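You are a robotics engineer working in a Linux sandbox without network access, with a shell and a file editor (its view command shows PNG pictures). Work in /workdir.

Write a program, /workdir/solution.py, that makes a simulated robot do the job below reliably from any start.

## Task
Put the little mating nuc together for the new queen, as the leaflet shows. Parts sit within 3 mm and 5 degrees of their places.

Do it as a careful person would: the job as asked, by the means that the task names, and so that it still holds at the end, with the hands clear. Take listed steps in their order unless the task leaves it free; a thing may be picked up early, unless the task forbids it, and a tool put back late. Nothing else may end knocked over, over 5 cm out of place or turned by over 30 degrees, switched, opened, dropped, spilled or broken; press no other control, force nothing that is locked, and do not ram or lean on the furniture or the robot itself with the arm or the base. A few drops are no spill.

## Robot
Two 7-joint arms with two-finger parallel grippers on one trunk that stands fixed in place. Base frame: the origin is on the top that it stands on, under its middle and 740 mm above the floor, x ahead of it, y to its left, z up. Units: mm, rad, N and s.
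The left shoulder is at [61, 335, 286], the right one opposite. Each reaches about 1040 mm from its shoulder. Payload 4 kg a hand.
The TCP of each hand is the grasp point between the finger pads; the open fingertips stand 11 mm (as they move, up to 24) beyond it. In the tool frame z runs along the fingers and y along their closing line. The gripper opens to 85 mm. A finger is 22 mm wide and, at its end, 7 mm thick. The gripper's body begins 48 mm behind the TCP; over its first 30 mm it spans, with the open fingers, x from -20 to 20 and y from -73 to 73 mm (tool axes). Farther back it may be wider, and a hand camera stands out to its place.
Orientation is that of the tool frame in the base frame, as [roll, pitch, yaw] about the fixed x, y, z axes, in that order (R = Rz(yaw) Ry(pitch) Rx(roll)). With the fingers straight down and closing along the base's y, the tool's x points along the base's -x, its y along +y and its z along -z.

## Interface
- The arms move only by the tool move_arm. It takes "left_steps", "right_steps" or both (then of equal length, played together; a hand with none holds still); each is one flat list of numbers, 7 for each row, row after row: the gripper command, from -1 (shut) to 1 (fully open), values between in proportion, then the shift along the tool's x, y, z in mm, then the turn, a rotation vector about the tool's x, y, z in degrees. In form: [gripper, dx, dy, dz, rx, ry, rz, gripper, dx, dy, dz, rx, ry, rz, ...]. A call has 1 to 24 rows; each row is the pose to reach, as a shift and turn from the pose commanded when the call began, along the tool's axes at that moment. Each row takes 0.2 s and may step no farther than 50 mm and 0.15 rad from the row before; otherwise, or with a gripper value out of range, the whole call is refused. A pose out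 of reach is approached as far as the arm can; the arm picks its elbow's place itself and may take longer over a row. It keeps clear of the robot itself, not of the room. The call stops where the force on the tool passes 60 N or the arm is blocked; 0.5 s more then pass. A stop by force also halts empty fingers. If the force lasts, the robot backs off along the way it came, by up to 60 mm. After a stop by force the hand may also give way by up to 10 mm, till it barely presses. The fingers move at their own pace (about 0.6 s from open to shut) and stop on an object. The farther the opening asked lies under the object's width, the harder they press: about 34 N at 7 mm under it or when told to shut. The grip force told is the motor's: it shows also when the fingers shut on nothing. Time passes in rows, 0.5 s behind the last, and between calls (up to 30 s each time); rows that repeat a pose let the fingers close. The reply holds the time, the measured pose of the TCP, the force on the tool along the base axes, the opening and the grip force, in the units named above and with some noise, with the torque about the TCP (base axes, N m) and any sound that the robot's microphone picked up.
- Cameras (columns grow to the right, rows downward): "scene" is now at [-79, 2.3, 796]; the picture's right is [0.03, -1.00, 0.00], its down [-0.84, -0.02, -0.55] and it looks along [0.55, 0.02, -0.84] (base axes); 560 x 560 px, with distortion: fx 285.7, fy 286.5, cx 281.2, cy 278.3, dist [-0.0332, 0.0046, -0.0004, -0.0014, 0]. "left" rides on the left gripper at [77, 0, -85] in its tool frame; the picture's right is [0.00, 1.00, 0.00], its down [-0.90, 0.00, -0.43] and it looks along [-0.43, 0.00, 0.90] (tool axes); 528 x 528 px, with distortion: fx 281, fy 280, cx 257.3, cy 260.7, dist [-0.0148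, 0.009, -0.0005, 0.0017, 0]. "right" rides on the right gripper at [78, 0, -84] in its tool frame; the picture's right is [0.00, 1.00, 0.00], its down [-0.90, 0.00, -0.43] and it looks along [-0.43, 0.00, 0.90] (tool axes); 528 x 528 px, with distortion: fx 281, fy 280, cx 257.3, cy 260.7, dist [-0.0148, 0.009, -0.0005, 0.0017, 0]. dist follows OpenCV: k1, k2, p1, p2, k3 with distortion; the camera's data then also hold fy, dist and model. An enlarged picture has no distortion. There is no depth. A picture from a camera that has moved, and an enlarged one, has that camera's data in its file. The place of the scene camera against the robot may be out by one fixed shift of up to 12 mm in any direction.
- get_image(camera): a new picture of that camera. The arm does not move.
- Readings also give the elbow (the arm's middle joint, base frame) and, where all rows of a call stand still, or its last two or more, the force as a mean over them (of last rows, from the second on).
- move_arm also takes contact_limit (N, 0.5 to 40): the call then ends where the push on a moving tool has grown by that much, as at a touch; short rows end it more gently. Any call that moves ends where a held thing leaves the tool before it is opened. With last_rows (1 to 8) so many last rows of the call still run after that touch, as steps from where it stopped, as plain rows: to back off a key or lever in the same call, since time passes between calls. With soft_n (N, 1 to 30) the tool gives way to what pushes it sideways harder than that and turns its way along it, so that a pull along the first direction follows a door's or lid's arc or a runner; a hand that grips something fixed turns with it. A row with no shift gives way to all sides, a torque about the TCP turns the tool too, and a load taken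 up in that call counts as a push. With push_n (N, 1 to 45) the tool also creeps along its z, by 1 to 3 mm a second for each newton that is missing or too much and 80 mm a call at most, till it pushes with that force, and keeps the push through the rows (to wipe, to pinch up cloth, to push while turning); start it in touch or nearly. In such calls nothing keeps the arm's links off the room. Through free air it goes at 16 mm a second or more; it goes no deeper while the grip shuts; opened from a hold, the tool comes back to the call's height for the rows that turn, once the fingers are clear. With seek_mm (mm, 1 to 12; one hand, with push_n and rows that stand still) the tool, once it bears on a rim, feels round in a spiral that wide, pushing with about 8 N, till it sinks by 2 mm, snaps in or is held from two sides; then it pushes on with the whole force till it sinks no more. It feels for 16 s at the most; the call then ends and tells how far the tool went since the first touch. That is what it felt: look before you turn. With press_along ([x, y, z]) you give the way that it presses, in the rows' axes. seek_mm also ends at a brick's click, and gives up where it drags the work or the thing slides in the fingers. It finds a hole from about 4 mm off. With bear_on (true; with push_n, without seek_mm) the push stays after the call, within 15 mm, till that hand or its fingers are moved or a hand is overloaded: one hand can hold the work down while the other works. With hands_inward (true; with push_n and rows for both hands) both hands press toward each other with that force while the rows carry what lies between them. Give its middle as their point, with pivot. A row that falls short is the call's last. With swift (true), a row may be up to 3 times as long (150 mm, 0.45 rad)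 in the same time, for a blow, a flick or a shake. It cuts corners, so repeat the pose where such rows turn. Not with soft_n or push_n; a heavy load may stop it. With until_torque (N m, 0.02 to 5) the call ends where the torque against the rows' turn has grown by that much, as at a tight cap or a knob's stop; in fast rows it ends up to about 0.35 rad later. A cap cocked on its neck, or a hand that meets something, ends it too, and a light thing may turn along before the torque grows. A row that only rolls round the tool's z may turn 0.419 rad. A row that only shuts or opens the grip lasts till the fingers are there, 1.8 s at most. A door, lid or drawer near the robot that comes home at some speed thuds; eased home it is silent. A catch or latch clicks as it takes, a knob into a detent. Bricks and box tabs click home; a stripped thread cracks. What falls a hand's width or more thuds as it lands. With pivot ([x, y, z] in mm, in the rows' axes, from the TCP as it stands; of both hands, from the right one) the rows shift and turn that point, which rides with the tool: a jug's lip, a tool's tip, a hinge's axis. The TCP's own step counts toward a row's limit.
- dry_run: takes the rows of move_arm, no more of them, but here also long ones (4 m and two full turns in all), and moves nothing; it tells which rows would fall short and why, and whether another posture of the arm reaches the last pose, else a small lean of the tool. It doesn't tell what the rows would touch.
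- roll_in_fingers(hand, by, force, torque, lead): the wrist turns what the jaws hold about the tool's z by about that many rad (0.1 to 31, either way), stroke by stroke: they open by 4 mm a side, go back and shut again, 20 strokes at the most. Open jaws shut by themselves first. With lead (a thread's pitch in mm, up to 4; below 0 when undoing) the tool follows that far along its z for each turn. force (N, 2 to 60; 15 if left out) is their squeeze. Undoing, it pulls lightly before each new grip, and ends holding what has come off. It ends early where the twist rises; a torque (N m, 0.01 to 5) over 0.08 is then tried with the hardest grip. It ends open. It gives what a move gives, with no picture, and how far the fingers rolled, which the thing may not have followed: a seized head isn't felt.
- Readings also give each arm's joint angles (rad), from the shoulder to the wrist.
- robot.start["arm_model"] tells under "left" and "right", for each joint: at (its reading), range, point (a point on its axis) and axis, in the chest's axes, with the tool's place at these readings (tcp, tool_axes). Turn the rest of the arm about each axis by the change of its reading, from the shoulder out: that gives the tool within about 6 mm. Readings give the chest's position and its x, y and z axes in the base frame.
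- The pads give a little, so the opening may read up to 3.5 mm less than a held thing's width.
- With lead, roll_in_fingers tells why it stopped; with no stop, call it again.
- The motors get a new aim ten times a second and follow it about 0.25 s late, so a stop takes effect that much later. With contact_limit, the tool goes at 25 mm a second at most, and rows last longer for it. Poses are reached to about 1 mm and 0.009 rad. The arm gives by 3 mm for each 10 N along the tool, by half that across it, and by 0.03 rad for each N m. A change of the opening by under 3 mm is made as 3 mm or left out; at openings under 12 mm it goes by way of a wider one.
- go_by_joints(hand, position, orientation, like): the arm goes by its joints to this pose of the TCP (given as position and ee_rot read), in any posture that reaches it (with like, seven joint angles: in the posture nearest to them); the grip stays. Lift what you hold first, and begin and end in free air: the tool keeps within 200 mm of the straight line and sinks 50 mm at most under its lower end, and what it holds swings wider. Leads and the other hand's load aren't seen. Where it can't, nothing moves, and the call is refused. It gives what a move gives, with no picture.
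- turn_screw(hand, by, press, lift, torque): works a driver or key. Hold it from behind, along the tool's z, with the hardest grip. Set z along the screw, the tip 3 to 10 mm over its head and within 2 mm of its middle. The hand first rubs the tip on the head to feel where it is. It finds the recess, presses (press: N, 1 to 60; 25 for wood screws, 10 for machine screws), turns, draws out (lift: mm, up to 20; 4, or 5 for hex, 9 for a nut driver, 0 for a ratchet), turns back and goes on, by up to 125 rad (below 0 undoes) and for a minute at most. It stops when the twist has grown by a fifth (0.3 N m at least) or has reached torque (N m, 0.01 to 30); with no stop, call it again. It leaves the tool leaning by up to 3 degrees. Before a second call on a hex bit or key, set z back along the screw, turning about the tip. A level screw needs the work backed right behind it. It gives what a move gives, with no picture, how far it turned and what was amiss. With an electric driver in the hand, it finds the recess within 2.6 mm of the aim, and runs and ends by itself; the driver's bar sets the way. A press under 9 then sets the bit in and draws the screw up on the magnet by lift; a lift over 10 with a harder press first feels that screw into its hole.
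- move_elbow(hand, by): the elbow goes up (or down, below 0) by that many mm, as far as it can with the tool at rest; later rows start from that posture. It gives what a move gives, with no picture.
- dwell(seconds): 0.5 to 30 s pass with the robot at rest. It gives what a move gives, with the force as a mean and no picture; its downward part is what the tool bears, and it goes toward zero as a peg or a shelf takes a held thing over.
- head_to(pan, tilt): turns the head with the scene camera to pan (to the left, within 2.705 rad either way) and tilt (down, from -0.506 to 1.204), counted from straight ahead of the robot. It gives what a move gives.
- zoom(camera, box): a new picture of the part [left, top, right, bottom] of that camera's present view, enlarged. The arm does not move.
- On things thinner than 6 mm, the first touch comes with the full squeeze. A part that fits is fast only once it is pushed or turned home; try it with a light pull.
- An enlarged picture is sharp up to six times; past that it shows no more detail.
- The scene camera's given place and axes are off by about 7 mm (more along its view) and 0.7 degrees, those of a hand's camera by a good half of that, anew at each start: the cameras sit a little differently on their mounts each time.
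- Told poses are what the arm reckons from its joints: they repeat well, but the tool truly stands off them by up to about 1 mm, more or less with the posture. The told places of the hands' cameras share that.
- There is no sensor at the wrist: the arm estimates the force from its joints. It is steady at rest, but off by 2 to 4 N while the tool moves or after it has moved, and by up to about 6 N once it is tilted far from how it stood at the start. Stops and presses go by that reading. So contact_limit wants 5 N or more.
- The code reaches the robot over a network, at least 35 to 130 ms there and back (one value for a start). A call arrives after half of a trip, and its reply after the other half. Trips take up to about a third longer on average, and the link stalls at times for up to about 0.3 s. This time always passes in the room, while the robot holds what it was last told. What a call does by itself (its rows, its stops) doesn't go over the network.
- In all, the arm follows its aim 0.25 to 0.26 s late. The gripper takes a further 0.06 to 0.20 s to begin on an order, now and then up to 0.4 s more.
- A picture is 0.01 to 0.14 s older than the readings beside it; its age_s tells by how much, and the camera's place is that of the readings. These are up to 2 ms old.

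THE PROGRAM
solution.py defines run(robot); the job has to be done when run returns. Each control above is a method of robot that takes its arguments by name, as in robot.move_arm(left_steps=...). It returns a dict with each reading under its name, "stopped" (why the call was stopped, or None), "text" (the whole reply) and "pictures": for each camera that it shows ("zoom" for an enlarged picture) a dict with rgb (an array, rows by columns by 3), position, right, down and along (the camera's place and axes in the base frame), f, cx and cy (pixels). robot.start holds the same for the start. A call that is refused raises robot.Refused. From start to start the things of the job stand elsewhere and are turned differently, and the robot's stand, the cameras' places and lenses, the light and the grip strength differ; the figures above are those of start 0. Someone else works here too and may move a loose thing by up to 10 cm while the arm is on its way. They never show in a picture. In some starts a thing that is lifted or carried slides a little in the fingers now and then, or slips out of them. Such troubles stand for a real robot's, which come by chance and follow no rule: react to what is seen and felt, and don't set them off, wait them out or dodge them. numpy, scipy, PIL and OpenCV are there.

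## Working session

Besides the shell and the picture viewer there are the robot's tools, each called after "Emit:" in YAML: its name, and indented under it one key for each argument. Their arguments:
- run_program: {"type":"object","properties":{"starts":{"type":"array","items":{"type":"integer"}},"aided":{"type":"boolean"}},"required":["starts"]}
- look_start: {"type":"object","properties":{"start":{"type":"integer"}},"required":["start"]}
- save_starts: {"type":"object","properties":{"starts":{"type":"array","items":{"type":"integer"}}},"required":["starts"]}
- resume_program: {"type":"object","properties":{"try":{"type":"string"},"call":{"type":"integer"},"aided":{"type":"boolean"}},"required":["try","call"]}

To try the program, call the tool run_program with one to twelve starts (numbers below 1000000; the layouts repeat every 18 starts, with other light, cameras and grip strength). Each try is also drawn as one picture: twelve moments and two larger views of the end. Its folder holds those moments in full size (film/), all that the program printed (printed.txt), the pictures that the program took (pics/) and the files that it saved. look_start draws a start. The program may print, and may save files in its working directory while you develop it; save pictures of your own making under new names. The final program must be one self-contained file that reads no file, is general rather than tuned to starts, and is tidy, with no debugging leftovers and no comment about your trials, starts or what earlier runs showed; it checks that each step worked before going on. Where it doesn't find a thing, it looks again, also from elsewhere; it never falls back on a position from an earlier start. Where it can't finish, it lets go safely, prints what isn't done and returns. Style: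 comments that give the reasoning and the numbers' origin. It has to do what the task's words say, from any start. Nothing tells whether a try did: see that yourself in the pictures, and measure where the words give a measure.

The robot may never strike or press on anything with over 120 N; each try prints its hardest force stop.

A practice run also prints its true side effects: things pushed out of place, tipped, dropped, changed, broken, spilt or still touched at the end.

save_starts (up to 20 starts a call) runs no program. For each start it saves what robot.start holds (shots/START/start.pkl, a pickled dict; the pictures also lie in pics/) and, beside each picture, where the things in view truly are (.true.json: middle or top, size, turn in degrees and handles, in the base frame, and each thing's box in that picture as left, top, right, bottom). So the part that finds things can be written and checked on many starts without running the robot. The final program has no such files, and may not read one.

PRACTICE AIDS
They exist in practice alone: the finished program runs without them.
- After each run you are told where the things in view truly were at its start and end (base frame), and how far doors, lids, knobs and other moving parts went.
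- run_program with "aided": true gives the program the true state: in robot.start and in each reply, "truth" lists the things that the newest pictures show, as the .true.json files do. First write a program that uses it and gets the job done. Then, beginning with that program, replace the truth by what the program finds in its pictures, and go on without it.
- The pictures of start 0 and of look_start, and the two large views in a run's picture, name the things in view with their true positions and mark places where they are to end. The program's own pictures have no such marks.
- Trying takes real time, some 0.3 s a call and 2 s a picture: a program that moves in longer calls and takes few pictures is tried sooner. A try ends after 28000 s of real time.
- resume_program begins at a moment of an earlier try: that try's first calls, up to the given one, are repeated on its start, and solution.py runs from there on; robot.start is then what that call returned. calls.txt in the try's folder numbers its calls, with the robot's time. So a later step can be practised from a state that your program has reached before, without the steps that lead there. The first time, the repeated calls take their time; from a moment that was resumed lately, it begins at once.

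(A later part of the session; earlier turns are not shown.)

```bash
cd /workdir && cat src/h_watch.py
```

```text
# ---------------------------------------------------------------- finding the things and keeping track of them

SEEN = 0.16  # agreement from which a close picture shows the thing; a wrong pose scores under 0.1
FIXED = [1e-3] * 3 + [1e-5] * 3  # deviations of a prior that lets nothing move


def middle_of(thing):
    return apply(thing.place(), thing.shape.middle)


def displacement(shape, A, B):
    """How far any corner of a shape is apart between two poses."""
    return np.linalg.norm(apply(A, shape.hull) - apply(B, shape.hull), axis=1).max()


def turned_over(shape, T):
    """The pose, and those that look much like it: half turns about the middle of the shape's main solid."""
    centre = pose(shape.middle if shape.solids[0].round or shape is FRAME else shape.solids[0].corners.mean(0))
    axes = (EZ,) if shape in (BODY, CROWN, ROOF) else (EX, EY, EZ)
    return [T] + [T @ centre @ turn(axis, 180) @ inv(centre) for axis in axes]


def pinched(part, T):
    """A part's pose in the tool frame once the jaws have shut on it at T. Flat pads square and centre what they hold,
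    but leave a round knob turned as it was."""
    off = T @ part.grip.T
    spin = rotvec(off) * (EY + EZ if part.shape is CROWN else EY)
    pinch = shift(z=fingertip(part.grip.width) - 5)
    return pinch @ pose((inv(pinch) @ off @ pinch)[:3, 3] * (1, 0, 1), rot(spin)) @ inv(pinch) @ inv(part.grip.T)


class Watch(Cell):
    def survey(self):
        """Find everything, and on the way learn how the cameras sit on their mounts."""
        for arm in self.arms.values():  # nothing is known yet: up first, then aside
            self.play(arm, rows_between(arm.T, arm.pulled_in(raised(arm.T, max(0, 350 - arm.T[2, 3])))))
        for arm in sorted(self.arms.values(), key=lambda a: -a.side * a.T[1, 3]):
            self.park(arm)
        board, body = self.board, self.body
        wide = self.look(None)
        balance(wide)
        best_of(board, search_board(wide), [wide], [], (20, 10, 6), 4, standing)
        scene = self.look(None, board.T[:3, 3], 520)
        balance(scene, [board])
        # The leaflet is white like several parts, so it has to be known first. It stands about square to the board.
        poses = search(LEAFLET, [scene], [board], 0, board.T[:3, 3], wanted=2)
        x, y, _ = apply(inv(board.T), poses[0][:3, 3])
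        poses += [board.T @ shift(x + dx, y + dy, -board.T[2, 3]) for dx in range(-80, 81, 40) for dy in (-30, 0, 30)]
        leaflets = [T for _, T in best_of(self.leaflet, poses, [scene], [board], (30, 15, 8), 4, standing)[:3]]
        body.T = search(BODY, [scene], self.things(), MAT, board.T[:3, 3], 430)[0]

        # Each hand looks at its end of the board, then at the body from two sides, which tells its camera's offset.
        views = []
        ends = sorted(apply(board.T, [(-270, -10, 30), (270, -10, 30)]), key=lambda end: -end[1])
        for arm, end in zip(self.arms.values(), ends):
            self.park(self.other(arm))
            self.go_and_see(arm, end[None], slants=(10, 25), distances=(340, 300), room=30)
            views.append(self.look(arm))
            balance(views[-1], self.things())
            for count, distance in enumerate((320, 250)):
                self.go_and_see(arm, middle_of(body)[None], views[len(views) - count:], (30, 20), (distance, 320), [body], 30)
                views.append(self.look(arm))
        # A camera's own finger pads are the one thing whose place it knows exactly.
        pads, cameras = [Thing(PADS, np.eye(4), name) for name in self.arms], [a.camera for a in self.arms.values()]
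        priors = {pad: (pad.T, FIXED) for pad in pads}
        fit(views, pads, (), (16, 10, 6, 3, 1.5), priors, cameras)
        best_of(board, [board.T, board.T @ turn(EZ, 180)], views, [body], (25, 12, 6, 3), 2, standing)
        poses = search(BODY, views, self.things(body), MAT, body.T[:3, 3], wanted=2)
        best_of(body, poses + turned_over(BODY, poses[0])[1:], views, self.things(), (12, 6, 3), 2, standing)
        priors[board] = standing(raised(board.T, -board.T[2, 3]), 0.3)
        priors[body] = standing(raised(body.T, MAT - body.T[2, 3]), 0.3)
        fit(views, [board, body, *pads], [self.leaflet], (6, 4, 2.5, 1.5, 1.5), priors, cameras)
        fit([scene], [board, body], [self.leaflet], (25, 15, 8, 4, 3), {t: (t.T, FIXED) for t in (board, body)},
            [self.scene])
        body.sure = agreement(views, body, self.things(), 1.5) > SEEN
        views.append(scene)
        best_of(self.leaflet, leaflets, views, [board, body], (15, 8, 5), 4, standing)

        # Parts that stand in their racks come first, and large parts before small: what is known misleads no search.
        for part in self.parts:
            if part.homes and self.spot(part, views, in_rack=True)[0][0] < SEEN:
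                part.T = None
        for part in sorted((p for p in self.parts if p.T is None), key=lambda p: -p.shape.radius):
            if self.spot(part, views)[0][0] < SEEN / 2:
                part.T = None
        for part in self.parts:
            part.sure = part.T is not None and tilt(part.T) < 5

    def spot(self, part, views, near=None, in_rack=False):
        """Rough poses of a part from far pictures, as (score, pose), the best first."""
        others, poses = self.things(part), [self.board.T @ home for home in part.homes]
        if in_rack:
            return best_of(part, poses, views, others, (4, 2.5), 1.5, lambda T: (T, [2] * 3 + [0.03] * 3))
        if part is self.body:
            poses = search(BODY, views, others, MAT, near, wanted=3)
            return best_of(part, poses + turned_over(BODY, poses[0])[1:], views, self.things(), (12, 6, 3), 1.5,
                           lambda T: standing(T, 5))
        return best_of(part, poses + search(part.shape, views, others, near=near), views, others, (8, 4, 2.5), 1.5)

    def inspect(self, part):
        """Look at a resting part from near and from several sides; tells whether it is there."""
        middle, part.views = middle_of(part), []
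        arm = self.free_arm_for(middle)
        points = apply(part.T, part.shape.hull * 0.9 + part.shape.middle * 0.1)
        for slant in (30, 45, 45)[:2 + (part.shape in (RED, GREEN))]:  # a slide's knob may hide under it
            try:
                self.go_and_see(arm, points, part.views, (slant, 20), (240, 320), [part])
            except Trouble:
                if not part.views:
                    raise
            part.views.append(self.look(arm, middle, part.shape.radius + 35))
        if part is self.body:
            poses = [part.T] + search(BODY, part.views, self.things(part), MAT, middle, wanted=2)
            score = best_of(part, [turned for T in poses for turned in turned_over(BODY, T)], part.views, self.things(),
                            (15, 8, 4, 2, 1.2), prior=lambda T: standing(T, 5))
        else:
            others = self.things(part)
            best_of(part, [part.T] + search(part.shape, part.views, others, near=middle, wanted=3), part.views, others)
            score = best_of(part, turned_over(part.shape, part.T), part.views, others, (5, 2.5, 1.2, 1))
        if part.round and tilt(part.T) > 8:  # of a round part's headings, take the one with a level x axis
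            part.T = pose(part.T[:3, 3], np.c_[(x := unit(np.cross(EZ, part.T[:3, 2]))), np.cross(part.T[:3, 2], x), part.T[:3, 2]])
        part.sure = score[0][0] > SEEN
        return part.sure

    def find(self, part, afresh=False):
        """Make sure of a resting part's pose: look where it should be, then around there, then everywhere.
        Afresh: what was taken for the part may have been something else, so begin with everywhere."""
        if afresh:
            part.last = None
        elif part.T is not None:
            if part.sure:
                return
            part.last = middle_of(part)
            if self.inspect(part):
                return
        places = list(apply(self.board.T, [(x, y, 20) for x in (-300, 0, 300) for y in (-110, 110)]))
        for near, spots in ((part.last, [part.last] * 2), (None, places)):
            if spots[0] is None:
                continue
            if part is not self.body:
                part.T = None
            views = []
            for spot in sorted(spots, key=lambda p: p[1]):
                arm = self.free_arm_for(spot)
                try:
                    self.go_and_see(arm, np.array([(*spot[:2], 40)]), views[-1:], (20, 10, 35), (330, 380), [part], 30)
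                except Trouble:
                    continue
                views.append(self.look(arm))
            if near is None:
                self.park(arm)
                views.append(self.look(None, self.board.T[:3, 3], 620))
            for score, part.T in self.spot(part, views, near)[:2] if views else ():
                if score > SEEN / 4 and self.inspect(part):
                    return
        if part is not self.body:
            part.T = None
        raise Trouble(f"the {part.name} is nowhere to be seen")

    def track(self, thing, views, but=None):
        """Bring a resting thing's pose up to date; the agreement with the last of the pictures."""
        start, others, results = thing.T, self.things(but), []
        expected, sigma = standing(start, 2) if thing is self.body else (start, [3, 3, 2, 0.02, 0.02, 0.1])
        for reaches, loose in (((2, 1.2, 1), 1), ((10, 5, 2.5, 1.5, 1), 2)):
            thing.T = start
            fit(views, [thing], others, reaches, {thing: (expected, np.multiply(sigma, loose))})
            score = agreement(views[-1:], thing, others)
            # Most of the time nothing has moved, so a pose farther off has to agree better by that much more.
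            results.append((score / (1 + min(displacement(thing.shape, start, thing.T), 20) / 30), score, thing.T))
        _, score, T = max(results, key=lambda result: result[0])
        thing.T = T if score > SEEN / 2 else start
        return score

    def track_held(self, part, views, fresh=False, side=None):
        """Bring a held part's pose up to date from its own hand's pictures; tells by how many mm it has slipped.

        One camera judges depth poorly, so the pose is kept tied to the anchor unless another agrees clearly better.
        With a picture from the side, by the other hand, the body is fitted too, and so is that camera's place, because
        the two arms' readings disagree by a millimetre or two.
        """
        others, anchor, body, cameras = self.things(), part.anchor, self.body.T, []
        pinch = shift(z=fingertip(part.grip.width) - 5)
        if side:
            cameras, views = [Camera(side.camera.name)], views + [side]
            cameras[0].cast, side.told, side.camera = side.camera.cast, side.T, cameras[0]

        def attempt(start, reaches, slide, swing):
            part.T, self.body.T = start, body
            priors = {part: (start, [slide, 0.3, slide, 0.004, swing, swing if part.shape is CROWN else 0.004])}
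            if side:
                priors[self.body], side.camera.mount = standing(body, 2), np.eye(4)
            fit(views, list(priors), others, reaches, priors, cameras)
            inward = -(inv(pinch) @ part.T @ inv(anchor) @ pinch)[2, 3]  # its weight can only draw it outward
            return agreement(views, part, others) * (inward < 3), part.T, self.body.T

        reaches = (4, 2.5, 1.5, 1) if fresh or side else (1.5, 1)
        steady = attempt(anchor, reaches, 1.5, 0.015) if fresh else attempt(anchor, reaches, 0.7, 0.005)
        loose = [attempt(anchor, (3, 1.5, 1), 3, 0.05), attempt(anchor, (10, 5, 2.5, 1.5, 1), 6, 0.15)]
        if max(result[0] for result in (steady, *loose)) < 1.5 * SEEN:
            loose += [attempt(pinch @ shift(z=dz) @ turn(EY, a) @ inv(pinch) @ anchor, (8, 4, 2, 1), 6, 0.15)
                      for a, dz in ((0, 6), (12, 2), (-12, 2), (25, 2), (-25, 2), (45, 2), (-45, 2))]
        best = max(loose, key=lambda result: result[0])
        slip = displacement(part.shape, anchor, best[1])
        slipped = best[0] > max(1.25 * steady[0] + 0.03, SEEN) and slip > 1.2
        _, part.T, self.body.T = best if slipped else steady
        if slipped or fresh:
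            part.anchor = part.T
        return slip * slipped
```

```bash
cd /workdir && cat src/i_job.py
```

```text
# ---------------------------------------------------------------- the job

STEEPEST = 52  # degrees of lean; with more, the gripper's body comes down to the things around
HOVER = 55  # mm back from a grip, where the hand stops for a last look
TRIES = 7  # at one part


class Job(Watch):
    restless = 0  # failed tries at the present part; each makes the next choice of grip more random
    onlooker = None  # the other hand while it watches a part go in; False if it can't

    # ---- planning

    def at_stop(self, seat, stop, held):
        """The tool's pose for a part (held: its pose in the tool frame) at an offset from its seat."""
        return self.body.T @ pose(stop) @ seat @ inv(held)

    def strain(self, arm, tool):
        """The cost of a tool pose: for its lean, and for being near the ends of the arm's reach."""
        if lean(tool) > STEEPEST or not (arm.might_reach(tool) and arm.might_reach(backed(tool, HOVER))):
            return np.inf
        span = np.linalg.norm(apply(tool, (0, 0, -310)) - arm.points[1])
        return lean(tool) / 40 + max(span - 640, 360 - span, 0) / 40

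    def room(self, part, T, tool, width, more):
        """The gap around a gripper that comes up to a part at T, opened by so much more than its width, and shuts."""
        others = self.things(part) + [self.mast]
        return min(self.gap(tool, width, others), *(self.gap(backed(tool, by), min(width + more, 85), others) for by in (0, 12, 30, HOVER)),
                   *(9 * self.gap(backed(tool, by), width + 4, [Thing(part.shape, T)]) - 3 for by in (0, 12)))

    def room_at_seat(self, part, seat, held, width):
        tool = self.at_stop(seat, (0, 0, 0), held)
        others = self.things(part) + [self.mast]
        above = self.gap(self.at_stop(seat, part.stops[1], held), width, [t for t in others if t is not self.body and t.holder is not self.body],
                         Thing(part.shape, held))
        return min(above, *(self.gap(backed(tool, by), width + RELEASE, others) for by in (0, 15, HOVER)))

    def way_in(self, arm, part, seat, held, width, start, q):
        """Rows that carry a part to its first stop, if the arm can also go on from there to the seat."""
        poses = [self.at_stop(seat, stop, held) for stop in (part.stops[0], (0, 0, 0))]
        way = self.route(arm, poses[0], start, q, Thing(part.shape, held), part, width)
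        if way and arm.follow(way[1], rows_between(*poses) + rows_between(poses[1], backed(poses[1], HOVER))):
            return way[0]
        return None

    def lifted(self, part, tool, grip):
        """Straight up from a grip till the part is clear of its rack or whatever it lies among."""
        for by in range(25, 140, 15):
            if self.gap(raised(tool, by), grip.width, self.things(part), Thing(part.shape, inv(grip.T))) > 8:
                break
        return raised(tool, by)

    def way_to_grip(self, arm, part, grip, opening):
        """Rows to just short of a grip, if the arm can also take the part up; with the pose and the joints then."""
        tool = part.T @ grip.T
        hover, up = backed(tool, HOVER), self.lifted(part, tool, grip)
        way = self.route(arm, hover, opening=opening)
        course = way and arm.follow(way[1], rows_between(hover, tool) + rows_between(tool, up))
        return course and (way[0], up, course[-1])

    def side_by_side(self, giver, giver_width, taker):
        """The gap between two grippers on one part while one comes and the other goes; poses in the part's frame."""
        up = shift(z=1000)
        return min(self.gap(up @ backed(a, by), min(wide + 12, 85), [Thing(gripper_shape(round(narrow)), up @ b)])
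                   for a, wide, b, narrow in ((taker.T, taker.width, giver, giver_width), (giver, giver_width, taker.T, taker.width))
                   for by in (0, 25))

    def last_grips(self, arm, part):
        """The grips with which this arm could put the part in, as (cost, grip, seat), the cheapest first."""
        options = [(grip.cost + self.strain(arm, self.body.T @ seat @ grip.T), grip, seat)
                   for grip in part.grips for seat in part.seats]
        return sorted((o for o in options if o[0] < np.inf), key=lambda o: o[0])

    def plan_pick(self, part):
        """The hand, the grip and the opening to take a part up with: for putting it in, or else for handing it over."""
        least = 1.2 - 0.5 * self.restless

        @lru_cache(None)
        def pick_cost(grip):
            gaps = {more: self.room(part, part.T, part.T @ grip.T, grip.width, more) for more in (16, 8)}
            return min((max(6 - gap, 0) / 2 + (more < 16) if gap > least else np.inf, more) for more, gap in gaps.items())

        @lru_cache(None)
        def seat_cost(grip, number):
            gap = self.room_at_seat(part, part.seats[number], inv(grip.T), grip.width)
            return max(2 - gap, 0) if gap > -0.5 else np.inf

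        def takeover_cost(arm, grip):
            for cost, last, seat in self.last_grips(self.other(arm), part)[:12]:
                number = next(i for i, s in enumerate(part.seats) if s is seat)
                if seat_cost(last, number) < np.inf and (gap := self.side_by_side(grip.T, grip.width, last)) > 5:
                    return cost + max(20 - gap, 0) / 8
            return 15  # it would have to be laid down in the open and taken up anew

        options = []
        for arm, grip in itertools.product(self.arms.values(), part.grips):
            tool = part.T @ grip.T
            cost = grip.cost + self.strain(arm, tool) + apart(arm.T, tool) / 1000 + angle(arm.T, tool) / 400
            cost += 1.5 * self.restless * RANDOM.random()
            options.append((cost + 6, arm, grip, None))
            for number, seat in enumerate(part.seats):
                there = self.body.T @ seat @ grip.T
                options.append((cost + self.strain(arm, there) + angle(tool, there) / 400, arm, grip, number))
        # Best first: the costly checks are made only for an option that is still the cheapest without them.
        queue = [(cost, i, False) for i, (cost, *_) in enumerate(options) if cost < np.inf]
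        heapq.heapify(queue)
        while queue:
            cost, i, checked = heapq.heappop(queue)
            _, arm, grip, number = options[i]
            extra, more = pick_cost(grip)
            if not checked:
                if extra < np.inf:
                    extra += takeover_cost(arm, grip) if number is None else seat_cost(grip, number)
                if extra < np.inf:
                    heapq.heappush(queue, (cost + extra, i, True))
                continue
            with self.imagined(self.other(arm), *self.other(arm).parked):
                opening = min(grip.width + more, 85)
                for start in ((arm.T, arm.q), arm.home):
                    with self.imagined(arm, *start):
                        way = self.way_to_grip(arm, part, grip, opening)
                    if way and (number is None or any(
                            self.way_in(arm, part, part.seats[number], inv(grip.T), grip.width, *onward)
                            for onward in (way[1:], arm.home))):
                        return arm, grip, opening
        part.sure = False
        raise Trouble(f"there is no way to take the {part.name} and put it in")

    def plan_entry(self, arm, part):
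        """The seat for the part as this hand holds it and the rows to its first stop, or None."""
        tools = [self.at_stop(seat, (0, 0, 0), part.T) for seat in part.seats]
        costs = [self.strain(arm, tool) + angle(arm.T, tool) / 400 + self.restless * RANDOM.random() for tool in tools]
        for i in np.argsort(costs):
            if costs[i] < np.inf and self.room_at_seat(part, part.seats[i], part.T, part.grip.width) > -1.5:
                rows = self.way_in(arm, part, part.seats[i], part.T, part.grip.width, arm.T, arm.q)
                if rows:
                    return part.seats[i], rows
        return None

    def plan_meeting(self, giver, part):
        """The other hand's grip, and the giver's rows to a pose in the air where the hands lean toward each other."""
        taker, options, tried = self.other(giver), [], []
        for cost, grip, seat in self.last_grips(taker, part):
            if len(tried) > 5 or grip in tried or self.room_at_seat(part, seat, inv(grip.T), grip.width) < -0.5:
                continue
            gap = self.side_by_side(inv(part.T), part.grip.width, grip)
            if gap < 3:
                continue
            tried.append(grip)
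            second = part.T @ grip.T
            across, down = unit(EZ - second[:3, 2]), unit(EZ + second[:3, 2] + 1e-3 * EX)
            R = Rotation.align_vectors([-giver.side * EY, -EZ], [across, down], [10, 1])[0].as_matrix()
            for place, yaw, pitch in itertools.product(((470, 0, 290), (560, 0, 250), (420, 0, 380)), (0, 25, -25),
                                                       (0, 25, -25, 50, -50, 90, -90, 135, -135, 180)):
                T = pose(place) @ turn(EZ, yaw) @ turn(EY, pitch) @ pose(R=R) @ pose(-second[:3, 3] / 2)
                steepest = max(lean(T), lean(T @ second))
                if steepest < 110 and giver.might_reach(T) and taker.might_reach(T @ second):
                    options.append((cost + max(20 - gap, 0) / 8 + steepest / 30 + abs(yaw) / 60 + angle(giver.T, T) / 300
                                    + abs(place[0] - 470) / 200 + self.restless * RANDOM.random(), grip, T))
        for _, grip, T in sorted(options, key=lambda option: option[0])[:80]:
            way = self.route(giver, T)
            if way and giver.follow(way[1], rows_between(T, backed(T, 70))):
                with self.imagined(giver, T, way[1]):
                    tool = T @ part.T @ grip.T
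                    second = self.route(taker, backed(tool, HOVER), opening=grip.width + 12)
                    if second and taker.follow(second[1], rows_between(backed(tool, HOVER), tool)):
                        return grip, way[0]
        return None

    # ---- doing

    def close_on(self, arm, part, grip, T):
        """Feel the way to a grip on a part at T and shut the jaws; they must stop at the part's width."""
        tool, opening = T @ grip.T, arm.asked
        self.play(arm, rows_between(arm.T, backed(tool, 22), mm=17))
        goal = unturned(tool, arm.T, fingertip(grip.width) * EZ)
        if self.feel_to(arm, goal, start=backed(goal, 22)) and (apart(arm.T, goal) < 1.2 or self.feel_to(arm, goal)):
            self.jaws(arm, 0)
            if max(grip.width - 4, 0.8) < arm.opening < grip.width + 2.5:
                part.holder, part.grip, part.views = arm.name, grip, []
                part.T = part.anchor = pinched(part, inv(arm.T) @ T)
                return
            self.jaws(arm, opening)
        self.play(arm, rows_between(arm.T, backed(tool, HOVER), mm=20))
        raise Trouble(f"the {arm.name} hand got no proper grip on the {part.name}")

    def pick(self, part):
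        arm, grip, opening = self.plan_pick(part)
        self.park(self.other(arm))
        way = self.plan_or_tidy(arm, self.way_to_grip, part, grip, opening)
        if not way:
            raise Trouble(f"the {arm.name} hand has no way to the {part.name}")
        arm.asked = opening
        self.travel(arm, way[0][-1], way[0])
        part.sure = False
        before = part.T
        score = self.track(part, part.views + [self.look(arm, middle_of(part), part.shape.radius + 25)])
        if score < SEEN or displacement(part.shape, before, part.T) > 7:
            raise Trouble(f"the {part.name} is not where it was")
        if self.room(part, part.T, part.T @ grip.T, grip.width, opening - grip.width) < -0.5 * self.restless:
            raise Trouble(f"there is no room for the fingers at the {part.name}")
        self.close_on(arm, part, grip, part.T)
        up = self.lifted(part, arm.T, grip)
        if not self.feel_to(arm, raised(arm.T, 15), force=18):
            self.let_go(arm, part, opening)
            raise Trouble(f"the {part.name} is caught on something")
        self.travel(arm, up, rows_between(arm.T, up, mm=25))
        self.track_held(part, [self.look(arm)], fresh=True)

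    def let_go(self, arm, part, opening):
        """Open so far and draw back; once the fingers are clear they open fully, to be out of the camera's way."""
        part.T, part.holder, part.sure = part.place(self.tools()), None, False
        self.jaws(arm, opening)
        clear, away = backed(arm.T, 14), backed(arm.T, HOVER)
        room = self.gap(away, 85, self.obstacles(arm)) > 10
        self.play(arm, [clear] + rows_between(clear, away, mm=25) + [away], then_open=85 if room else None)

    def hand_over(self, giver, part):
        """Pass the part to the other hand in the air, into a grip by which it can be put in."""
        taker = self.other(giver)
        self.park(taker)
        plan = self.plan_or_tidy(giver, self.plan_meeting, part)
        if plan is None:
            self.set_down(giver, part)
            raise Trouble(f"the {part.name} can't be put in as it was held")
        grip, rows = plan
        self.travel(giver, rows[-1], rows)
        self.track_held(part, [self.look(giver)])
        taker.asked = min(grip.width + 12, 85)
        seen = Thing(part.shape, part.place(self.tools()))  # the part as the taker's own camera places it
        self.travel(taker, backed(seen.T @ grip.T, HOVER))
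        if self.track(seen, [self.look(taker, middle_of(seen), part.shape.radius + 25)], part) < SEEN / 2:
            self.park(taker)
            self.set_down(giver, part)
            raise Trouble(f"the {part.name} is not held as was thought")
        opening = part.grip.width + 12
        self.close_on(taker, part, grip, seen.T)
        self.jaws(giver, opening)
        self.play(giver, rows_between(giver.T, backed(giver.T, 70), mm=20))
        self.park(giver)
        self.track_held(part, [self.look(taker)], fresh=True)

    def set_down(self, arm, part):
        """Lay a part on a free spot of the board, best of all so that one hand can take it from there to its seat."""
        others, held = self.obstacles(arm), part.T
        spots = apply(self.board.T, [(x, y, MAT) for x in range(-380, 381, 40) for y in range(-120, 121, 40)])
        around = [Thing(RACKS, self.board.T)] + [t for t in others if t is not self.board]
        room = np.min([t.shape.distance(apply(inv(t.place(self.tools())), spots + 10 * EZ)) for t in around], 0)
        room = np.minimum(room - part.shape.radius, 70)  # with that much around it, a part can be taken in any way
        last = [(cost, a, grip) for a in self.arms.values() for cost, grip, seat in self.last_grips(a, part)[:10]
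                if self.room_at_seat(part, seat, inv(grip.T), grip.width) > -0.5]
        options = []
        rests = sorted(part.shape.rests, key=lambda R: lean(pose(R=R) @ inv(held)))[:2]
        for R, i, yaw in itertools.product(rests, np.argsort(-room)[:50], range(0, 360, 60)):
            T = turn(EZ, yaw) @ pose(R=R)
            corners = apply(T, part.shape.hull)
            T = pose(spots[i] - (*corners[:, :2].mean(0), corners[:, 2].min())) @ T
            tool = T @ inv(held)
            if arm.might_reach(tool):
                onward = min([cost + self.strain(a, T @ grip.T) for cost, a, grip in last] + [6])
                far = np.linalg.norm(spots[i] - middle_of(self.body))
                options.append((min(self.strain(arm, tool), 5) + onward + far / 300 - room[i] / 15, tool))
        for _, tool in sorted(options, key=lambda option: option[0]):
            if self.gap(raised(tool, 12), part.grip.width + 12, others, part) > 10:
                way = self.route(arm, raised(tool, 12))
                if way:
                    self.travel(arm, raised(tool, 12), way[0])
                    self.feel_to(arm, raised(tool, -1), mm=2)
                    return self.let_go(arm, part, part.grip.width + 12)

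    def call_onlooker(self, arm, part, seat):
        """Bring the other hand to where it sees the part going in, if it can get there and hasn't been called yet."""
        if self.onlooker is None:
            self.onlooker = False
            with suppress(Trouble):
                points = apply(self.body.T @ raised(seat, part.stops[1][2]), part.shape.hull)
                self.go_and_see(self.other(arm), points, (), (65, 55, 75), (300, 360), [part, self.body], 35)
                self.onlooker = self.other(arm)

    def sight(self, arm, part, seat, close=False):
        """Measure the held part and the body in the same pictures, so that the camera's own errors cancel."""
        key, anchor, before = apply(part.place(self.tools()), part.key), part.anchor, self.body.T
        views = [self.look(arm, key, 70)] if close and part.shape.radius < 100 else []
        views.append(self.look(arm))
        if not self.onlooker and self.track_held(part, views) > 2.5:  # so large a slip needs two eyes to measure it
            self.call_onlooker(arm, part, seat)
            if self.onlooker:
                part.anchor = anchor
        side = self.onlooker and self.look(self.onlooker, middle_of(self.body) + 40 * EZ, 170)
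        # A body that was moved far fits in many wrong places; it needs a proper search.
        score = self.track(self.body, [side] if side else views)
        self.body.sure = score > 0.75 * SEEN and displacement(BODY, before, self.body.T) < 7
        if not self.body.sure:
            raise Trouble("the nuc body is not where it was")
        if side:
            self.track_held(part, views, side=side)

    def misfit(self, part, lower=0):
        """How far a part, set so many mm lower, is from its seat, where 1 is the task's 3 mm or 5 degrees."""
        T = raised(inv(self.body.T) @ part.place(self.tools()), -lower)
        return min(max(np.linalg.norm(apply(T, part.shape.middle) - apply(seat, part.shape.middle)) / 3,
                       (tilt(T) if part.round else angle(T, seat)) / 5) for seat in part.seats)

    def try_entry(self, arm, part, seat, stops, nudge):
        """Lower the part from stop to stop, setting it right on the way; tells whether it got home."""
        def tool(stop):
            return unturned(self.at_stop(seat, stop + nudge, part.T), arm.T, apply(part.T, part.key))

        def lower(above, stop, force=7, mm=3):
            return self.feel_to(arm, tool(stop), force, mm, tool(above)) and arm.T[2, 3] < tool(stop)[2, 3] + 1.5

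        above = stops[0]
        for number, stop in enumerate(stops[1:]):
            if not lower(above, stop, mm=3 if number else 5):
                return False
            self.sight(arm, part, seat, close=not number)
            off = apply(arm.T @ part.T, part.key) - apply(tool(stop) @ part.T, part.key)
            if number and displacement(part.shape, arm.T @ part.T, tool(stop) @ part.T) > 3:
                return False  # a corner is caught, and the part turns in the fingers
            above = stop
            if not number and (np.linalg.norm(off[:2]) > 0.6 or angle(arm.T, tool(stop)) > 0):
                above = stop - 3 * EZ  # the last free millimetres serve to set it right
                lower(stop, above)
        # A part that is home stops the hand within a millimetre or two of where it should, or slips a little.
        if lower(above, 3 * EZ, part.push, 3 if above[2] < 30 else 5):
            lower(3 * EZ, -5 * EZ, part.push, 1.5)
        reached = (inv(self.body.T) @ arm.T @ part.T)[2, 3] - seat[2, 3]
        if not -3.7 < reached < 2.2:
            return False
        self.sight(arm, part, seat)
        return self.misfit(part, reached) < 0.9

    def rise_to(self, arm, part, seat, stop):
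        """Straight up, till the part is at least as high as this stop."""
        rise = self.at_stop(seat, stop, part.T)[2, 3] - arm.T[2, 3]
        if rise > 0:
            self.play(arm, rows_between(arm.T, raised(arm.T, rise), mm=10))

    def seat_part(self, arm, part, seat):
        """Try the entry till it works: three times as measured, then a little to each side. Tells whether it did."""
        stops, self.onlooker = part.stops, None
        nudges = [0 * EX] * 3 + [mm * sign * way for mm in (0.8, 1.6) for way in part.nudges for sign in (1, -1)]
        for count, nudge in enumerate(nudges):
            # The roof hides the body from the hand that holds it; and two eyes may do what one has failed at.
            if count == (0 if part.shape is ROOF or self.restless else 2):
                self.call_onlooker(arm, part, seat)
            for _ in range(3):
                self.sight(arm, part, seat)
                goal = self.at_stop(seat, stops[0], part.T)
                if displacement(part.shape, arm.T @ part.T, goal @ part.T) < 4:
                    break
                if self.room_at_seat(part, seat, part.T, part.grip.width) < -1.5:
                    return False
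                self.feel_to(arm, goal)
            if self.try_entry(arm, part, seat, stops, nudge):
                return True
            stops = [part.stops[1] + 6 * EZ] + part.stops[1:]
            self.rise_to(arm, part, seat, stops[0])
        return False

    def insert(self, arm, part, seat, rows):
        self.travel(arm, rows[-1], rows)
        try:
            if not self.seat_part(arm, part, seat):
                self.body.sure = False
                raise Trouble(f"the {part.name} does not go in")
        except Trouble:
            if part.held:
                self.rise_to(arm, part, seat, part.stops[0])
            raise
        self.let_go(arm, part, part.grip.width + RELEASE)
        # The touch has told that it is in. It could still have come up with the fingers, or fallen over.
        view = self.look(arm)
        self.track(self.body, [view])
        part.T = placed = self.body.T @ seat
        there, in_sight = agreement([view], part, self.things()), len(view.outline(part, self.things(part))) > 60
        best = self.track(part, [view])
        if in_sight and (best < SEEN / 2 or (self.misfit(part) > 0.8 and there < 0.75 * best)):
            raise Trouble(f"the {part.name} may not sit right")
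        part.T = placed

    def install(self, part):
        self.find(self.body)
        if part.held and self.restless and self.restless % 2 == 0:  # this hold has had its chances
            self.set_down(self.arms[part.holder], part)
        if not part.held:
            self.find(part, afresh=self.restless in (1, 4))
            if self.misfit(part) < 3 and part.views:
                self.track(self.body, part.views)
            if self.misfit(part) < 0.85:
                return
            self.pick(part)
        self.park(self.other(self.arms[part.holder]))
        plan = self.plan_or_tidy(self.arms[part.holder], self.plan_entry, part)
        if plan is None:
            self.hand_over(self.arms[part.holder], part)
            plan = self.plan_or_tidy(self.arms[part.holder], self.plan_entry, part)
        if plan is None:
            raise Trouble(f"there is no way to the {part.name}'s place")
        self.insert(self.arms[part.holder], part, *plan)

    def work_through(self, step):
        """Put in the parts of one step; one that can't be taken now waits for the others. Returns those left."""
        left, failures = list(step), {part: 0 for part in step}
        while left and failures[left[0]] < TRIES:
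            part = left[0]
            self.restless = max(failures[part] - 1, 0)
            try:
                self.install(part)
            except Exception as trouble:  # a refused call or a fit that breaks down is a failed try like any other
                print(f"Trying again: {trouble}")
                failures[part] += 1
                if not part.held:
                    left.append(left.pop(0))
                continue
            part.T, part.holder = inv(self.body.T) @ part.T, self.body
            left.remove(part)
            print(f"The {part.name} is in.")
        return left

    def clear_away(self):
        """Lay down what is still held and take both hands away."""
        for arm in self.arms.values():
            for action in (lambda: self.load(arm) and self.set_down(arm, self.load(arm)), lambda: self.park(arm)):
                try:
                    action()
                except (Trouble, self.robot.Refused) as trouble:
                    print(f"While clearing away: {trouble}")


def run(robot):
    job = Job(robot)
    try:
        job.survey()
        for step in job.steps:
            if job.work_through(step):
                break
    except (Trouble, robot.Refused) as trouble:
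        print(f"Stopped: {trouble}")
    job.clear_away()
    missing = [part.name for part in job.parts if part.holder is not job.body]
    print("Not done: " + ", ".join(missing) if missing else "The nuc is put together.")
```

```bash
cd /workdir && cat st.py p4.py lg.py ed.py ov.py && cat sim.py
```

```text
from dev import *
class Rob:
    class Refused(Exception): pass
def load_view(d,n,job):
    p=pickle.load(open(f'{d}/v{n:03d}.pk','rb')); v=View.__new__(View)
    cam=job.scene if p['camera']=='scene' else job.arms[p['camera']].camera
    cam.mount,cam.cast=p['mount'],p['cast']
    v.camera,v.tools,v.openings,v.balls,v.f,v.centre,v.told=cam,p['tools'],p['openings'],p['balls'],p['f'],p['centre'],p['told']
    v.rgb=cv2.imread(f'{d}/v{n:03d}.png')[:,:,::-1].copy(); v.size=np.array(v.rgb.shape[1::-1]); v.n=n; v.state=p['state']
    return v
def job_at(run,n):
    d='/workdir/runs/'+run; r=Rob(); r.start=pickle.load(open('/workdir/shots/%d/start.pkl'%(int(run.split('start')[1])%18),'rb'))
    job=Job(r); job.d=d
    for name,(m,c) in pickle.load(open(d+'/survey.pk','rb'))[1].items():
        cam=job.scene if name=='scene' else job.arms[name].camera; cam.mount,cam.cast=m,c
    v=load_view(d,n,job); f=f'{d}/s{n:03d}.pk'; state=pickle.load(open(f,'rb')) if os.path.exists(f) else v.state
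    for t,(T,h) in zip((job.board,job.leaflet,job.body,*job.parts),state):
        t.T,t.holder=T,job.body if h=='body' else h
        if t is not job.board and t is not job.leaflet and t.held: t.grip=min(t.grips,key=lambda g:apart(g.T,inv(T))+angle(g.T,inv(T))); t.anchor=T
    for h,a in job.arms.items():
        a.T=v.tools[h]; a.opening=v.openings[h]; a.asked=0 if job.load(a) else a.opening
        c=a.follow(a.home[1],rows_between(a.home[0],a.T)) or a.follow(a.home[1],rows_between(a.home[0],a.T,True)); a.q=c[-1] if c else a.home[1]
        if not c: print('no q for',h)
    return job,v
def part(job,name): return [p for p in job.parts if p.name.startswith(name)][0]
from st import *
job,v=job_at(sys.argv[1],int(sys.argv[2])); p=part(job,sys.argv[3]); L=[]
for i,g in enumerate(p.grips):
    tool=p.T@g.T; st=[job.strain(a,tool) for a in job.arms.values()]
    if lean(tool)<60:
        r=max(job.room(p,p.T,tool,g.width,m) for m in (16,8))
        worst=min((min(job.gap(backed(tool,by),g.width+w,[t]) for by in (0,12,30,55) for w in (0,8)),getattr(t,'name','board')) for t in job.things(p))
        L.append((r,i,g,st,worst))
for r,i,g,st,w in sorted(L,key=lambda x:-x[0])[:10]:
    print(i,g.width,fmt(g.T),'lean %.0f'%lean(p.T@g.T),np.round(st,1),'room %.1f'%r,w[1],'side %.0f'%max(job.side_by_side(g.T,g.width,l) for l in p.grips[:6]))
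import sys,re
# usage: lg.py run 'part name' occurrence_from count [moves]
L=open('runs/%s/log.txt'%sys.argv[1] if sys.argv[1][0]!='/' else sys.argv[1]+'/log.txt').read().split('==== install ')[1:]
if len(sys.argv)==2:
    for i,b in enumerate(L):
        t=re.findall(r' t(\d+) ',b) or ['?']; e=re.findall(r'!!!! (.*)',b); print(i,b.split('\n')[0],'t',t[0],t[-1],'entries',b.count('sight<try_entry'),e[0][8:-1] if e else '')
    sys.exit()
a,b=(list(map(int,sys.argv[2].split('-')))*2)[:2]; mx=int(sys.argv[3]) if len(sys.argv)>3 else 999; out=[]
for blk in L[a:b+1]:
    for l in blk.split('\n'):
        if re.match(r'#\d+ t\d+ . (shift_to|travel<(park|go_and))',l) and 'STOP' not in l and 'all' not in sys.argv: continue
        l=re.sub(r'<(try_entry|seat_part|insert|close_on|pick|find|inspect|hand_over)(?=[< ]|$)','',l); l=re.sub(r'stopped in row (\d+).*',r'\1',l); l=re.sub(r'\[( *-?\d\.\d? *){7}\]','',l); l=re.sub(r' +',' ',l)
        if ' view ' in l: out.append(' v'+l.split()[2]+l.split()[3][0]); continue
        if 'track nuc body' in l: out.append(' |b '+' '.join(re.sub(r'True ','',l[15:]).split()[:2])); continue
        l=re.sub(r'track [a-z ]+','',l) if l.startswith(' track') and not out.append('') else l
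        if l.startswith(' ') and re.match(r' [01]\.',l): out.append(l.replace('True ','')); continue
        if re.match(r'#\d+ t',l) and 'full' not in sys.argv: l=re.sub(r'\([^)]*\) ','',l,count=1)
        out.append(('' if l.startswith(' track') else '\n')+l.replace('True ',''))
print('\n'.join(''.join(out).split('\n')[:mx]))
def sub(f,a,b):
    f='/workdir/src/'+f if '/' not in f and '_' in f[1:3] else f
    s=open(f).read(); assert s.count(a)==1,(f,a,s.count(a)); open(f,'w').write(s.replace(a,b))
from dev import *
SHAPES=[BOARD,LEAFLET,BODY]+[p.shape for st in list_steps() for p in st]
def things_of(state):
    L=[Thing(sh,T,h) for sh,(T,h) in zip(SHAPES,state)]
    for t in L:
        if t.holder=='body': t.holder=L[2]
    return L
def getview(d,n,cams=None):
    k=pickle.load(open(f'{d}/v{n:03d}.pk','rb')); c=Camera(k['camera']) if cams is None else cams[k['camera']]
    if cams is None: c.mount,c.cast=k['mount'],k['cast']
    T=k['told']; v=View(dict(rgb=cv2.imread(f'{d}/v{n:03d}.png')[:,:,::-1],f=k['f'],cx=k['centre'][0]+.5,cy=k['centre'][1]+.5,position=T[:3,3],right=T[:3,0],down=T[:3,1],along=T[:3,2]),c,k['tools'],k['openings'],k['balls'])
    v.before=things_of(k['state']); p=f'{d}/s{n:03d}.pk'; v.after=things_of(pickle.load(open(p,'rb'))) if os.path.exists(p) else v.before; v.n=n
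    return v
if __name__=='__main__':
    a=sys.argv[1:]; raw='raw' in a; sv='sv' in a; sc=1.5 if 'big' in a else 1; ims=[]
    for x in a:
        if x in('raw','sv','big'): continue
        if not x.isdigit(): d=x if x[0]=='/' else 'runs/'+x; continue
        if sv:
            st,m=pickle.load(open(d+'/survey.pk','rb')); cams=newmounts()
            for c in cams: cams[c].mount,cams[c].cast=m[c]
            v=getview(d,int(x),cams); L=things_of(st)
        else: v=getview(d,int(x)); L=v.after
        L=[t for t in L if t.T is not None]
        ims.append(label(overlay(v,[] if raw else [t for t in L if sv or t.shape not in(BOARD,LEAFLET)],L,sc),x))
    montage(ims,2 if sc>1 or len(ims)==4 else min(3,len(ims)))
from dev import *
RGB={k:None for k in COLOURS}
def rgb_of(c,level):
    u,v=COLOURS[c][0]-.08,COLOURS[c][1]-.04; g=level-(u+v)/3
    return np.exp([g+u,g,g+v])-8
LIGHT=unit([.3,.5,1.])
def render(T,f,cx,cy,n,things,tools,rng):
    uv=np.stack(np.meshgrid(np.arange(n)+.5,np.arange(n)+.5),-1)
    rays=(unit(np.concatenate([(uv-(cx,cy))/f,np.ones((n,n,1))],-1))@T[:3,:3].T).astype(np.float32)
    depth=np.where(rays[...,2]<-.01,-T[2,3]/np.minimum(rays[...,2],-.01),1e5).astype(np.float32); im=np.zeros((n,n,3),np.float32)+(200,170,125)
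    for th in sorted(things,key=lambda t:t.shape.clear):
        P=th.place(tools); eye=apply(inv(P),T[:3,3])
        for so in th.shape.solids:
            L=apply(inv(T)@P,so.corners)
            if L[:,2].max()<1: continue
            px=L[:,:2]/np.maximum(L[:,2:],1)*f+(cx,cy)
            (x0,y0),(x1,y1)=np.clip([px.min(0)-1,px.max(0)+2],0,n).astype(int)
            if x1<=x0 or y1<=y0: continue
            N=(P[:3,:3]@so.normals.T).astype(np.float32); rate=rays[y0:y1,x0:x1]@N+1e-9
            cr=(so.offsets-so.normals@eye).astype(np.float32)/rate; e=np.where(rate<0,cr,0); k=e.argmax(-1); en=e.max(-1)
            hit=(en<np.where(rate>0,cr,np.inf).min(-1))&(en<depth[y0:y1,x0:x1])&(en>0)
            c=so.colour or 'black'; lo,hi=COLOURS[c][4:]
            lv=np.clip(hi-.25-.55*(1-LIGHT@N),lo+.1,9) if so.colour else 3+.3*(LIGHT@N)
            col=np.array([rgb_of(c,l) for l in lv])[k]
            if c=='clear':
                H=apply(inv(P),T[:3,3]+rays[y0:y1,x0:x1]*en[...,None])
                for x,y,z,r in th.shape.holes: hit&=np.hypot(H[...,0]-x,H[...,1]-y)>r
                col=.75*im[y0:y1,x0:x1]+.25*col
            depth[y0:y1,x0:x1][hit]=en[hit]; im[y0:y1,x0:x1][hit]=col[hit]
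    return np.clip(cv2.GaussianBlur(im,(0,0),.6)+rng.normal(0,1.5,im.shape),0,255).astype(np.uint8)
SH={'nuc body':BODY,'comb frame':FRAME,'queen excluder':EXCLUDER,'fondant feeder':FEEDER,'nuc roof':ROOF,'crown board':CROWN,'nuc board':BOARD,'cell plug':PLUG,'feed hole cork':CORK,'entrance slide':RED,'vent slide':GREEN,'nuc leaflet':LEAFLET}
ROOFP=Shape([box(-115,115,-75,75,31.5,32.5,'white'),box(-40,40,-8,8,32.5,52.5,'handle'),*(box(s*102,s*115,-75,75,10,22,'white') for s in(1,-1)),*(box(s*110,s*115,-75,75,0,22,'white') for s in(1,-1)),*(box(-110,110,s*70,s*75,0,22,'white') for s in(1,-1))],5)
def gap2(a,A,b,B):
    a,b=(ROOFP if x is ROOF else x for x in(a,b))
    if np.linalg.norm(apply(A,a.middle)-apply(B,b.middle))>a.radius+b.radius+1: return 9
    if b is CROWN and a in(PLUG,CORK):
        p=apply(inv(B)@A,a.probes); d=b.distance(p)
        for x,y,z,r in b.holes: d=np.maximum(d,r-np.hypot(p[:,0]-x,p[:,1]-y))
        return d.min()
    return min(b.distance(apply(inv(B)@A,a.edges['points'])).min(),a.distance(apply(inv(A)@B,b.edges['points'])).min())
class Sim:
    class Refused(Exception): pass
    def __init__(s,st,seed=0):
        s.rng=np.random.default_rng(st+100*seed); s.d=pickle.load(open(f'/workdir/shots/{st}/start.pkl','rb')); s.start=dict(s.d); s.clock=0; s.n=0; s.hook=None
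        s.A={h:Arm(h,s.d) for h in('left','right')}; s.th=[]; s.mount={c:pose(s.rng.normal(0,2 if c!='scene' else 5,3),rot(s.rng.normal(0,.003,3))) for c in('left','right','scene')}
        s.hold={h:None for h in s.A}; s.hits=[]
        for t in sorted(truth(st),key=lambda t:t['tilt']>3):
            if t['name'] not in SH: continue
            sh=SH[t['name']]; T=turn(EZ,t['yaw']); z=t['foot_top_z'][0]
            if t['tilt']>20 or (sh in (RED,GREEN) and z<5):
                R=[R for R in sh.rests if (R[2,1]>.8 if sh is not PLUG else abs(R[2,2])<.6)][0]
                if sh is not PLUG and t['tilt']>83: R=[R for R in sh.rests if R[2,1]<-.9][0]
                if sh is not PLUG and t['tilt']==90: R=[R for R in sh.rests if abs(R[2,0])>.7][0]
                T=T@pose(R=R)
            c=apply(T,sh.corners); T=shift(*(np.array(t['centre'][:2])-(c.min(0)+c.max(0))[:2]/2 if sh is not BODY else np.array(t['centre'][:2])-apply(T,sh.middle)[:2]),z-c[:,2].min())@T
            if sh is BOARD or sh is LEAFLET: T[2,3]=0
            th=Thing(sh,T); th.name=t['name']; s.th.append(th)
            if t['tilt']>3: th.T=raised(T,60); s.fall(th)
        for th in s.th:
            if th.shape is FEEDER: th.T=raised(th.T,20); s.fall(th)
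    def tools(s): return {h:a.T for h,a in s.A.items()}
    def worst(s,th,T):
        return min([(gap2(th.shape,T,o.shape,o.place(s.tools())),o.name) for o in s.th if o is not th and not(o.shape is BOARD and th.shape in(PLUG,CORK) and tilt(T)<5 and T[2,3]>10)]+[(apply(T,th.shape.corners)[:,2].min(),'table')])
    def fall(s,th):
        z=0
        for step in(2,.25):
            while s.worst(th,raised(th.T,-step))[0]>-.12 and z<500: th.T=raised(th.T,-step); z+=step
        return z
    def reply(s,stopped=None):
        r={'stopped':stopped,'clock':s.clock,'pictures':{},'text':''}
        for h,a in s.A.items():
            r.update({h+'_position':a.T[:3,3].round(1).tolist(),h+'_ee_rot':Rotation.from_matrix(a.T[:3,:3]).as_euler('xyz').round(3).tolist(),h+'_force':[0,0,0],h+'_joint angles':a.q.tolist(),h+'_opening':a.opening})
        if s.hook: s.hook(s)
        return r
    def ik(s,a,T):
        q=a.q
        for _ in range(4):
            P,pts,ax=a.chain(q); J=np.vstack([np.cross(ax,P[:3,3]-pts).T/300,ax.T]); e=step_between(P,T); e[:3]/=300
            q=np.clip(q+J.T@np.linalg.solve(J@J.T+1e-4*np.eye(6),e),*a.range.T)
        P=a.chain(q)[0]; a.q=q; a.T=T if apart(P,T)<2 and angle(P,T)<1 else P
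    def touch(s,h):
        a=s.A[h]; G=gripper_shape(round(a.opening)); P=gripper_probes(round(a.opening))[0]; W=apply(a.T,P)
        g=[(o.shape.distance(apply(inv(o.place(s.tools())),W)).min(),'finger-'+o.name) for o in s.th if o is not s.hold[h]]+[(W[:,2].min(),'finger-table')]
        o=s.A['left' if h=='right' else 'right']; g.append((gripper_shape(round(o.opening)).distance(apply(inv(o.T),W)).min(),'hands'))
        if s.hold[h] is not None and s.hold[h].holder==h: g.append(s.worst(s.hold[h],s.hold[h].place(s.tools())))
        return min(g)
    def move_arm(s,left_steps=None,right_steps=None,contact_limit=None,**kw):
        h='left' if left_steps else 'right'; a=s.A[h]; rows=np.reshape(left_steps or right_steps,(-1,7)); T0=prev=a.T; s.clock+=.6
        P=[T0@pose(r[1:4],rot(np.radians(r[4:]))) for r in rows]
        if len(rows)>24 or any(apart(A,B)>50 or angle(A,B)>8.6 for A,B in zip([T0]+P,P)) or np.abs(rows[:,0]).max()>1: raise s.Refused('bad rows')
        s.grip(h,42.5*(rows[0,0]+1)); g0=min(s.touch(h)[0],0)
        for T in P:
            n=int(apart(prev,T)/(.7 if contact_limit else 12))+1; s.clock+=max(.2,apart(prev,T)/25 if contact_limit else 0)
            for k in range(1,n+1):
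                old=a.T,a.q; s.ik(a,nudged(prev,step_between(prev,T)*k/n)); g,what=s.touch(h)
                if g<g0-.3:
                    if contact_limit: a.T,a.q=old; print('   sim: contact',what); return s.reply('the force on the tool changed by as much as was asked')
                    if g<g0-1.2: a.T,a.q=old; s.hits.append(what); print('   SIM: CRASH',h,what,g); return s.reply('force')
            prev=T
        s.grip(h,42.5*(rows[-1,0]+1))
        return s.reply()
    def grip(s,h,w):
        a=s.A[h]; th=s.hold[h]
        if th is not None:
            if w>a.opening:
                s.hold[h]=None; a.opening=w; o='left' if h=='right' else 'right'
                if th.holder==h:
                    th.T=th.place(s.tools()); th.holder=None
                    if s.hold[o] is th: th.T=inv(s.A[o].T)@th.T; th.holder=o
                    else:
                        z=s.fall(th)
                        if z>3: print('   SIM: fell',th.name,z)
            return
        if w<a.opening-1:
            best=None
            for th in s.th:
                if th.shape in(BOARD,LEAFLET): continue
                for wd in np.arange(a.opening,w-.01,-1.):
                    p=apply(inv(a.T)@th.place(s.tools()),np.vstack([th.shape.edges['points'],th.shape.skin['points']])); tip=fingertip(wd)
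                    p=p[(abs(p[:,0])<11)&(p[:,2]<tip)&(p[:,2]>tip-39)&(abs(p[:,1])<a.opening/2)]
                    if not len(p): 
                        if wd<a.opening-14: break
                        continue
                    if np.ptp(p[:,1])>=wd-.5:
                        if best is None or np.ptp(p[:,1])>best[0]: best=np.ptp(p[:,1]),th,(p[:,1].max()+p[:,1].min())/2
                        break
            if best:
                wd,th,y=best; a.opening=wd-.8; s.hold[h]=th
                if abs(y)>2: print('   SIM: off-centre grip',y)
                if th.holder is None: th.T=shift(y=-y)@inv(a.T)@th.T; th.holder=h
                return
        a.opening=w
    def go_by_joints(s,hand,position,orientation,like):
        a=s.A[hand]; a.q=np.array(like,float); T=pose(position,Rotation.from_euler('xyz',orientation).as_matrix())
        for R in rows_between(a.chain(a.q)[0],T): s.ik(a,R)
        s.clock+=9; print('   sim: go_by_joints',hand,a.q); return s.reply()
    def zoom(s,camera,box):
        p=s.d['pictures'][camera]; n=len(p['rgb']); k=n/(box[2]-box[0]); s.n+=1; s.clock+=.2
        T=View(p,Camera(camera)).told if camera=='scene' else s.A[camera].T@s.A[camera].eye
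        f,cx,cy=p['f']*k,(p['cx']-box[0])*k,(p['cy']-box[1])*k
        G=[Thing(gripper_shape(round(a.opening),h!=camera),a.T) for h,a in s.A.items()]
        rgb=render(T@s.mount[camera],f,cx,cy,n,s.th+G,s.tools(),s.rng); s.last=rgb
        return {'pictures':{'zoom':dict(rgb=rgb,position=T[:3,3],right=T[:3,0],down=T[:3,1],along=T[:3,2],f=f,cx=cx,cy=cy)}}
    def report(s):
        B=[t for t in s.th if t.shape is BODY][0].T; out=[]
        for t in s.th:
            seats=[x for st in list_steps() for p in st if p.shape is t.shape for x in p.seats]
            if seats: out.append('%s %.1f'%(t.name[:6],min(apart(inv(B)@t.place(s.tools()),x) for x in seats)))
        print('END t=%.0f pics=%d hits=%s'%(s.clock,s.n,s.hits),', '.join(out))
if __name__=='__main__':
    os.makedirs('/tmp/sim'+sys.argv[1],exist_ok=True); os.chdir('/tmp/sim'+sys.argv[1]); exec(open('/workdir/dbg.py').read()); _sv=Watch.survey
    for st in sys.argv[1:]:
        s=Sim(int(st)); t0=time.time(); print('=== start',st)
        def sv(job):
            _sv(job); print('survey %.0fs'%(time.time()-t0),'body',job.body.sure,*['%s:%s'%(p.name[:5],'None' if p.T is None else '%.1f'%min(np.linalg.norm(middle_of(p)-middle_of(t)) for t in s.th if t.shape is p.shape)) for p in [job.body]+job.parts])
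        Job.survey=sv
        run(s); s.report(); print('cpu %.0f'%(time.time()-t0))
```

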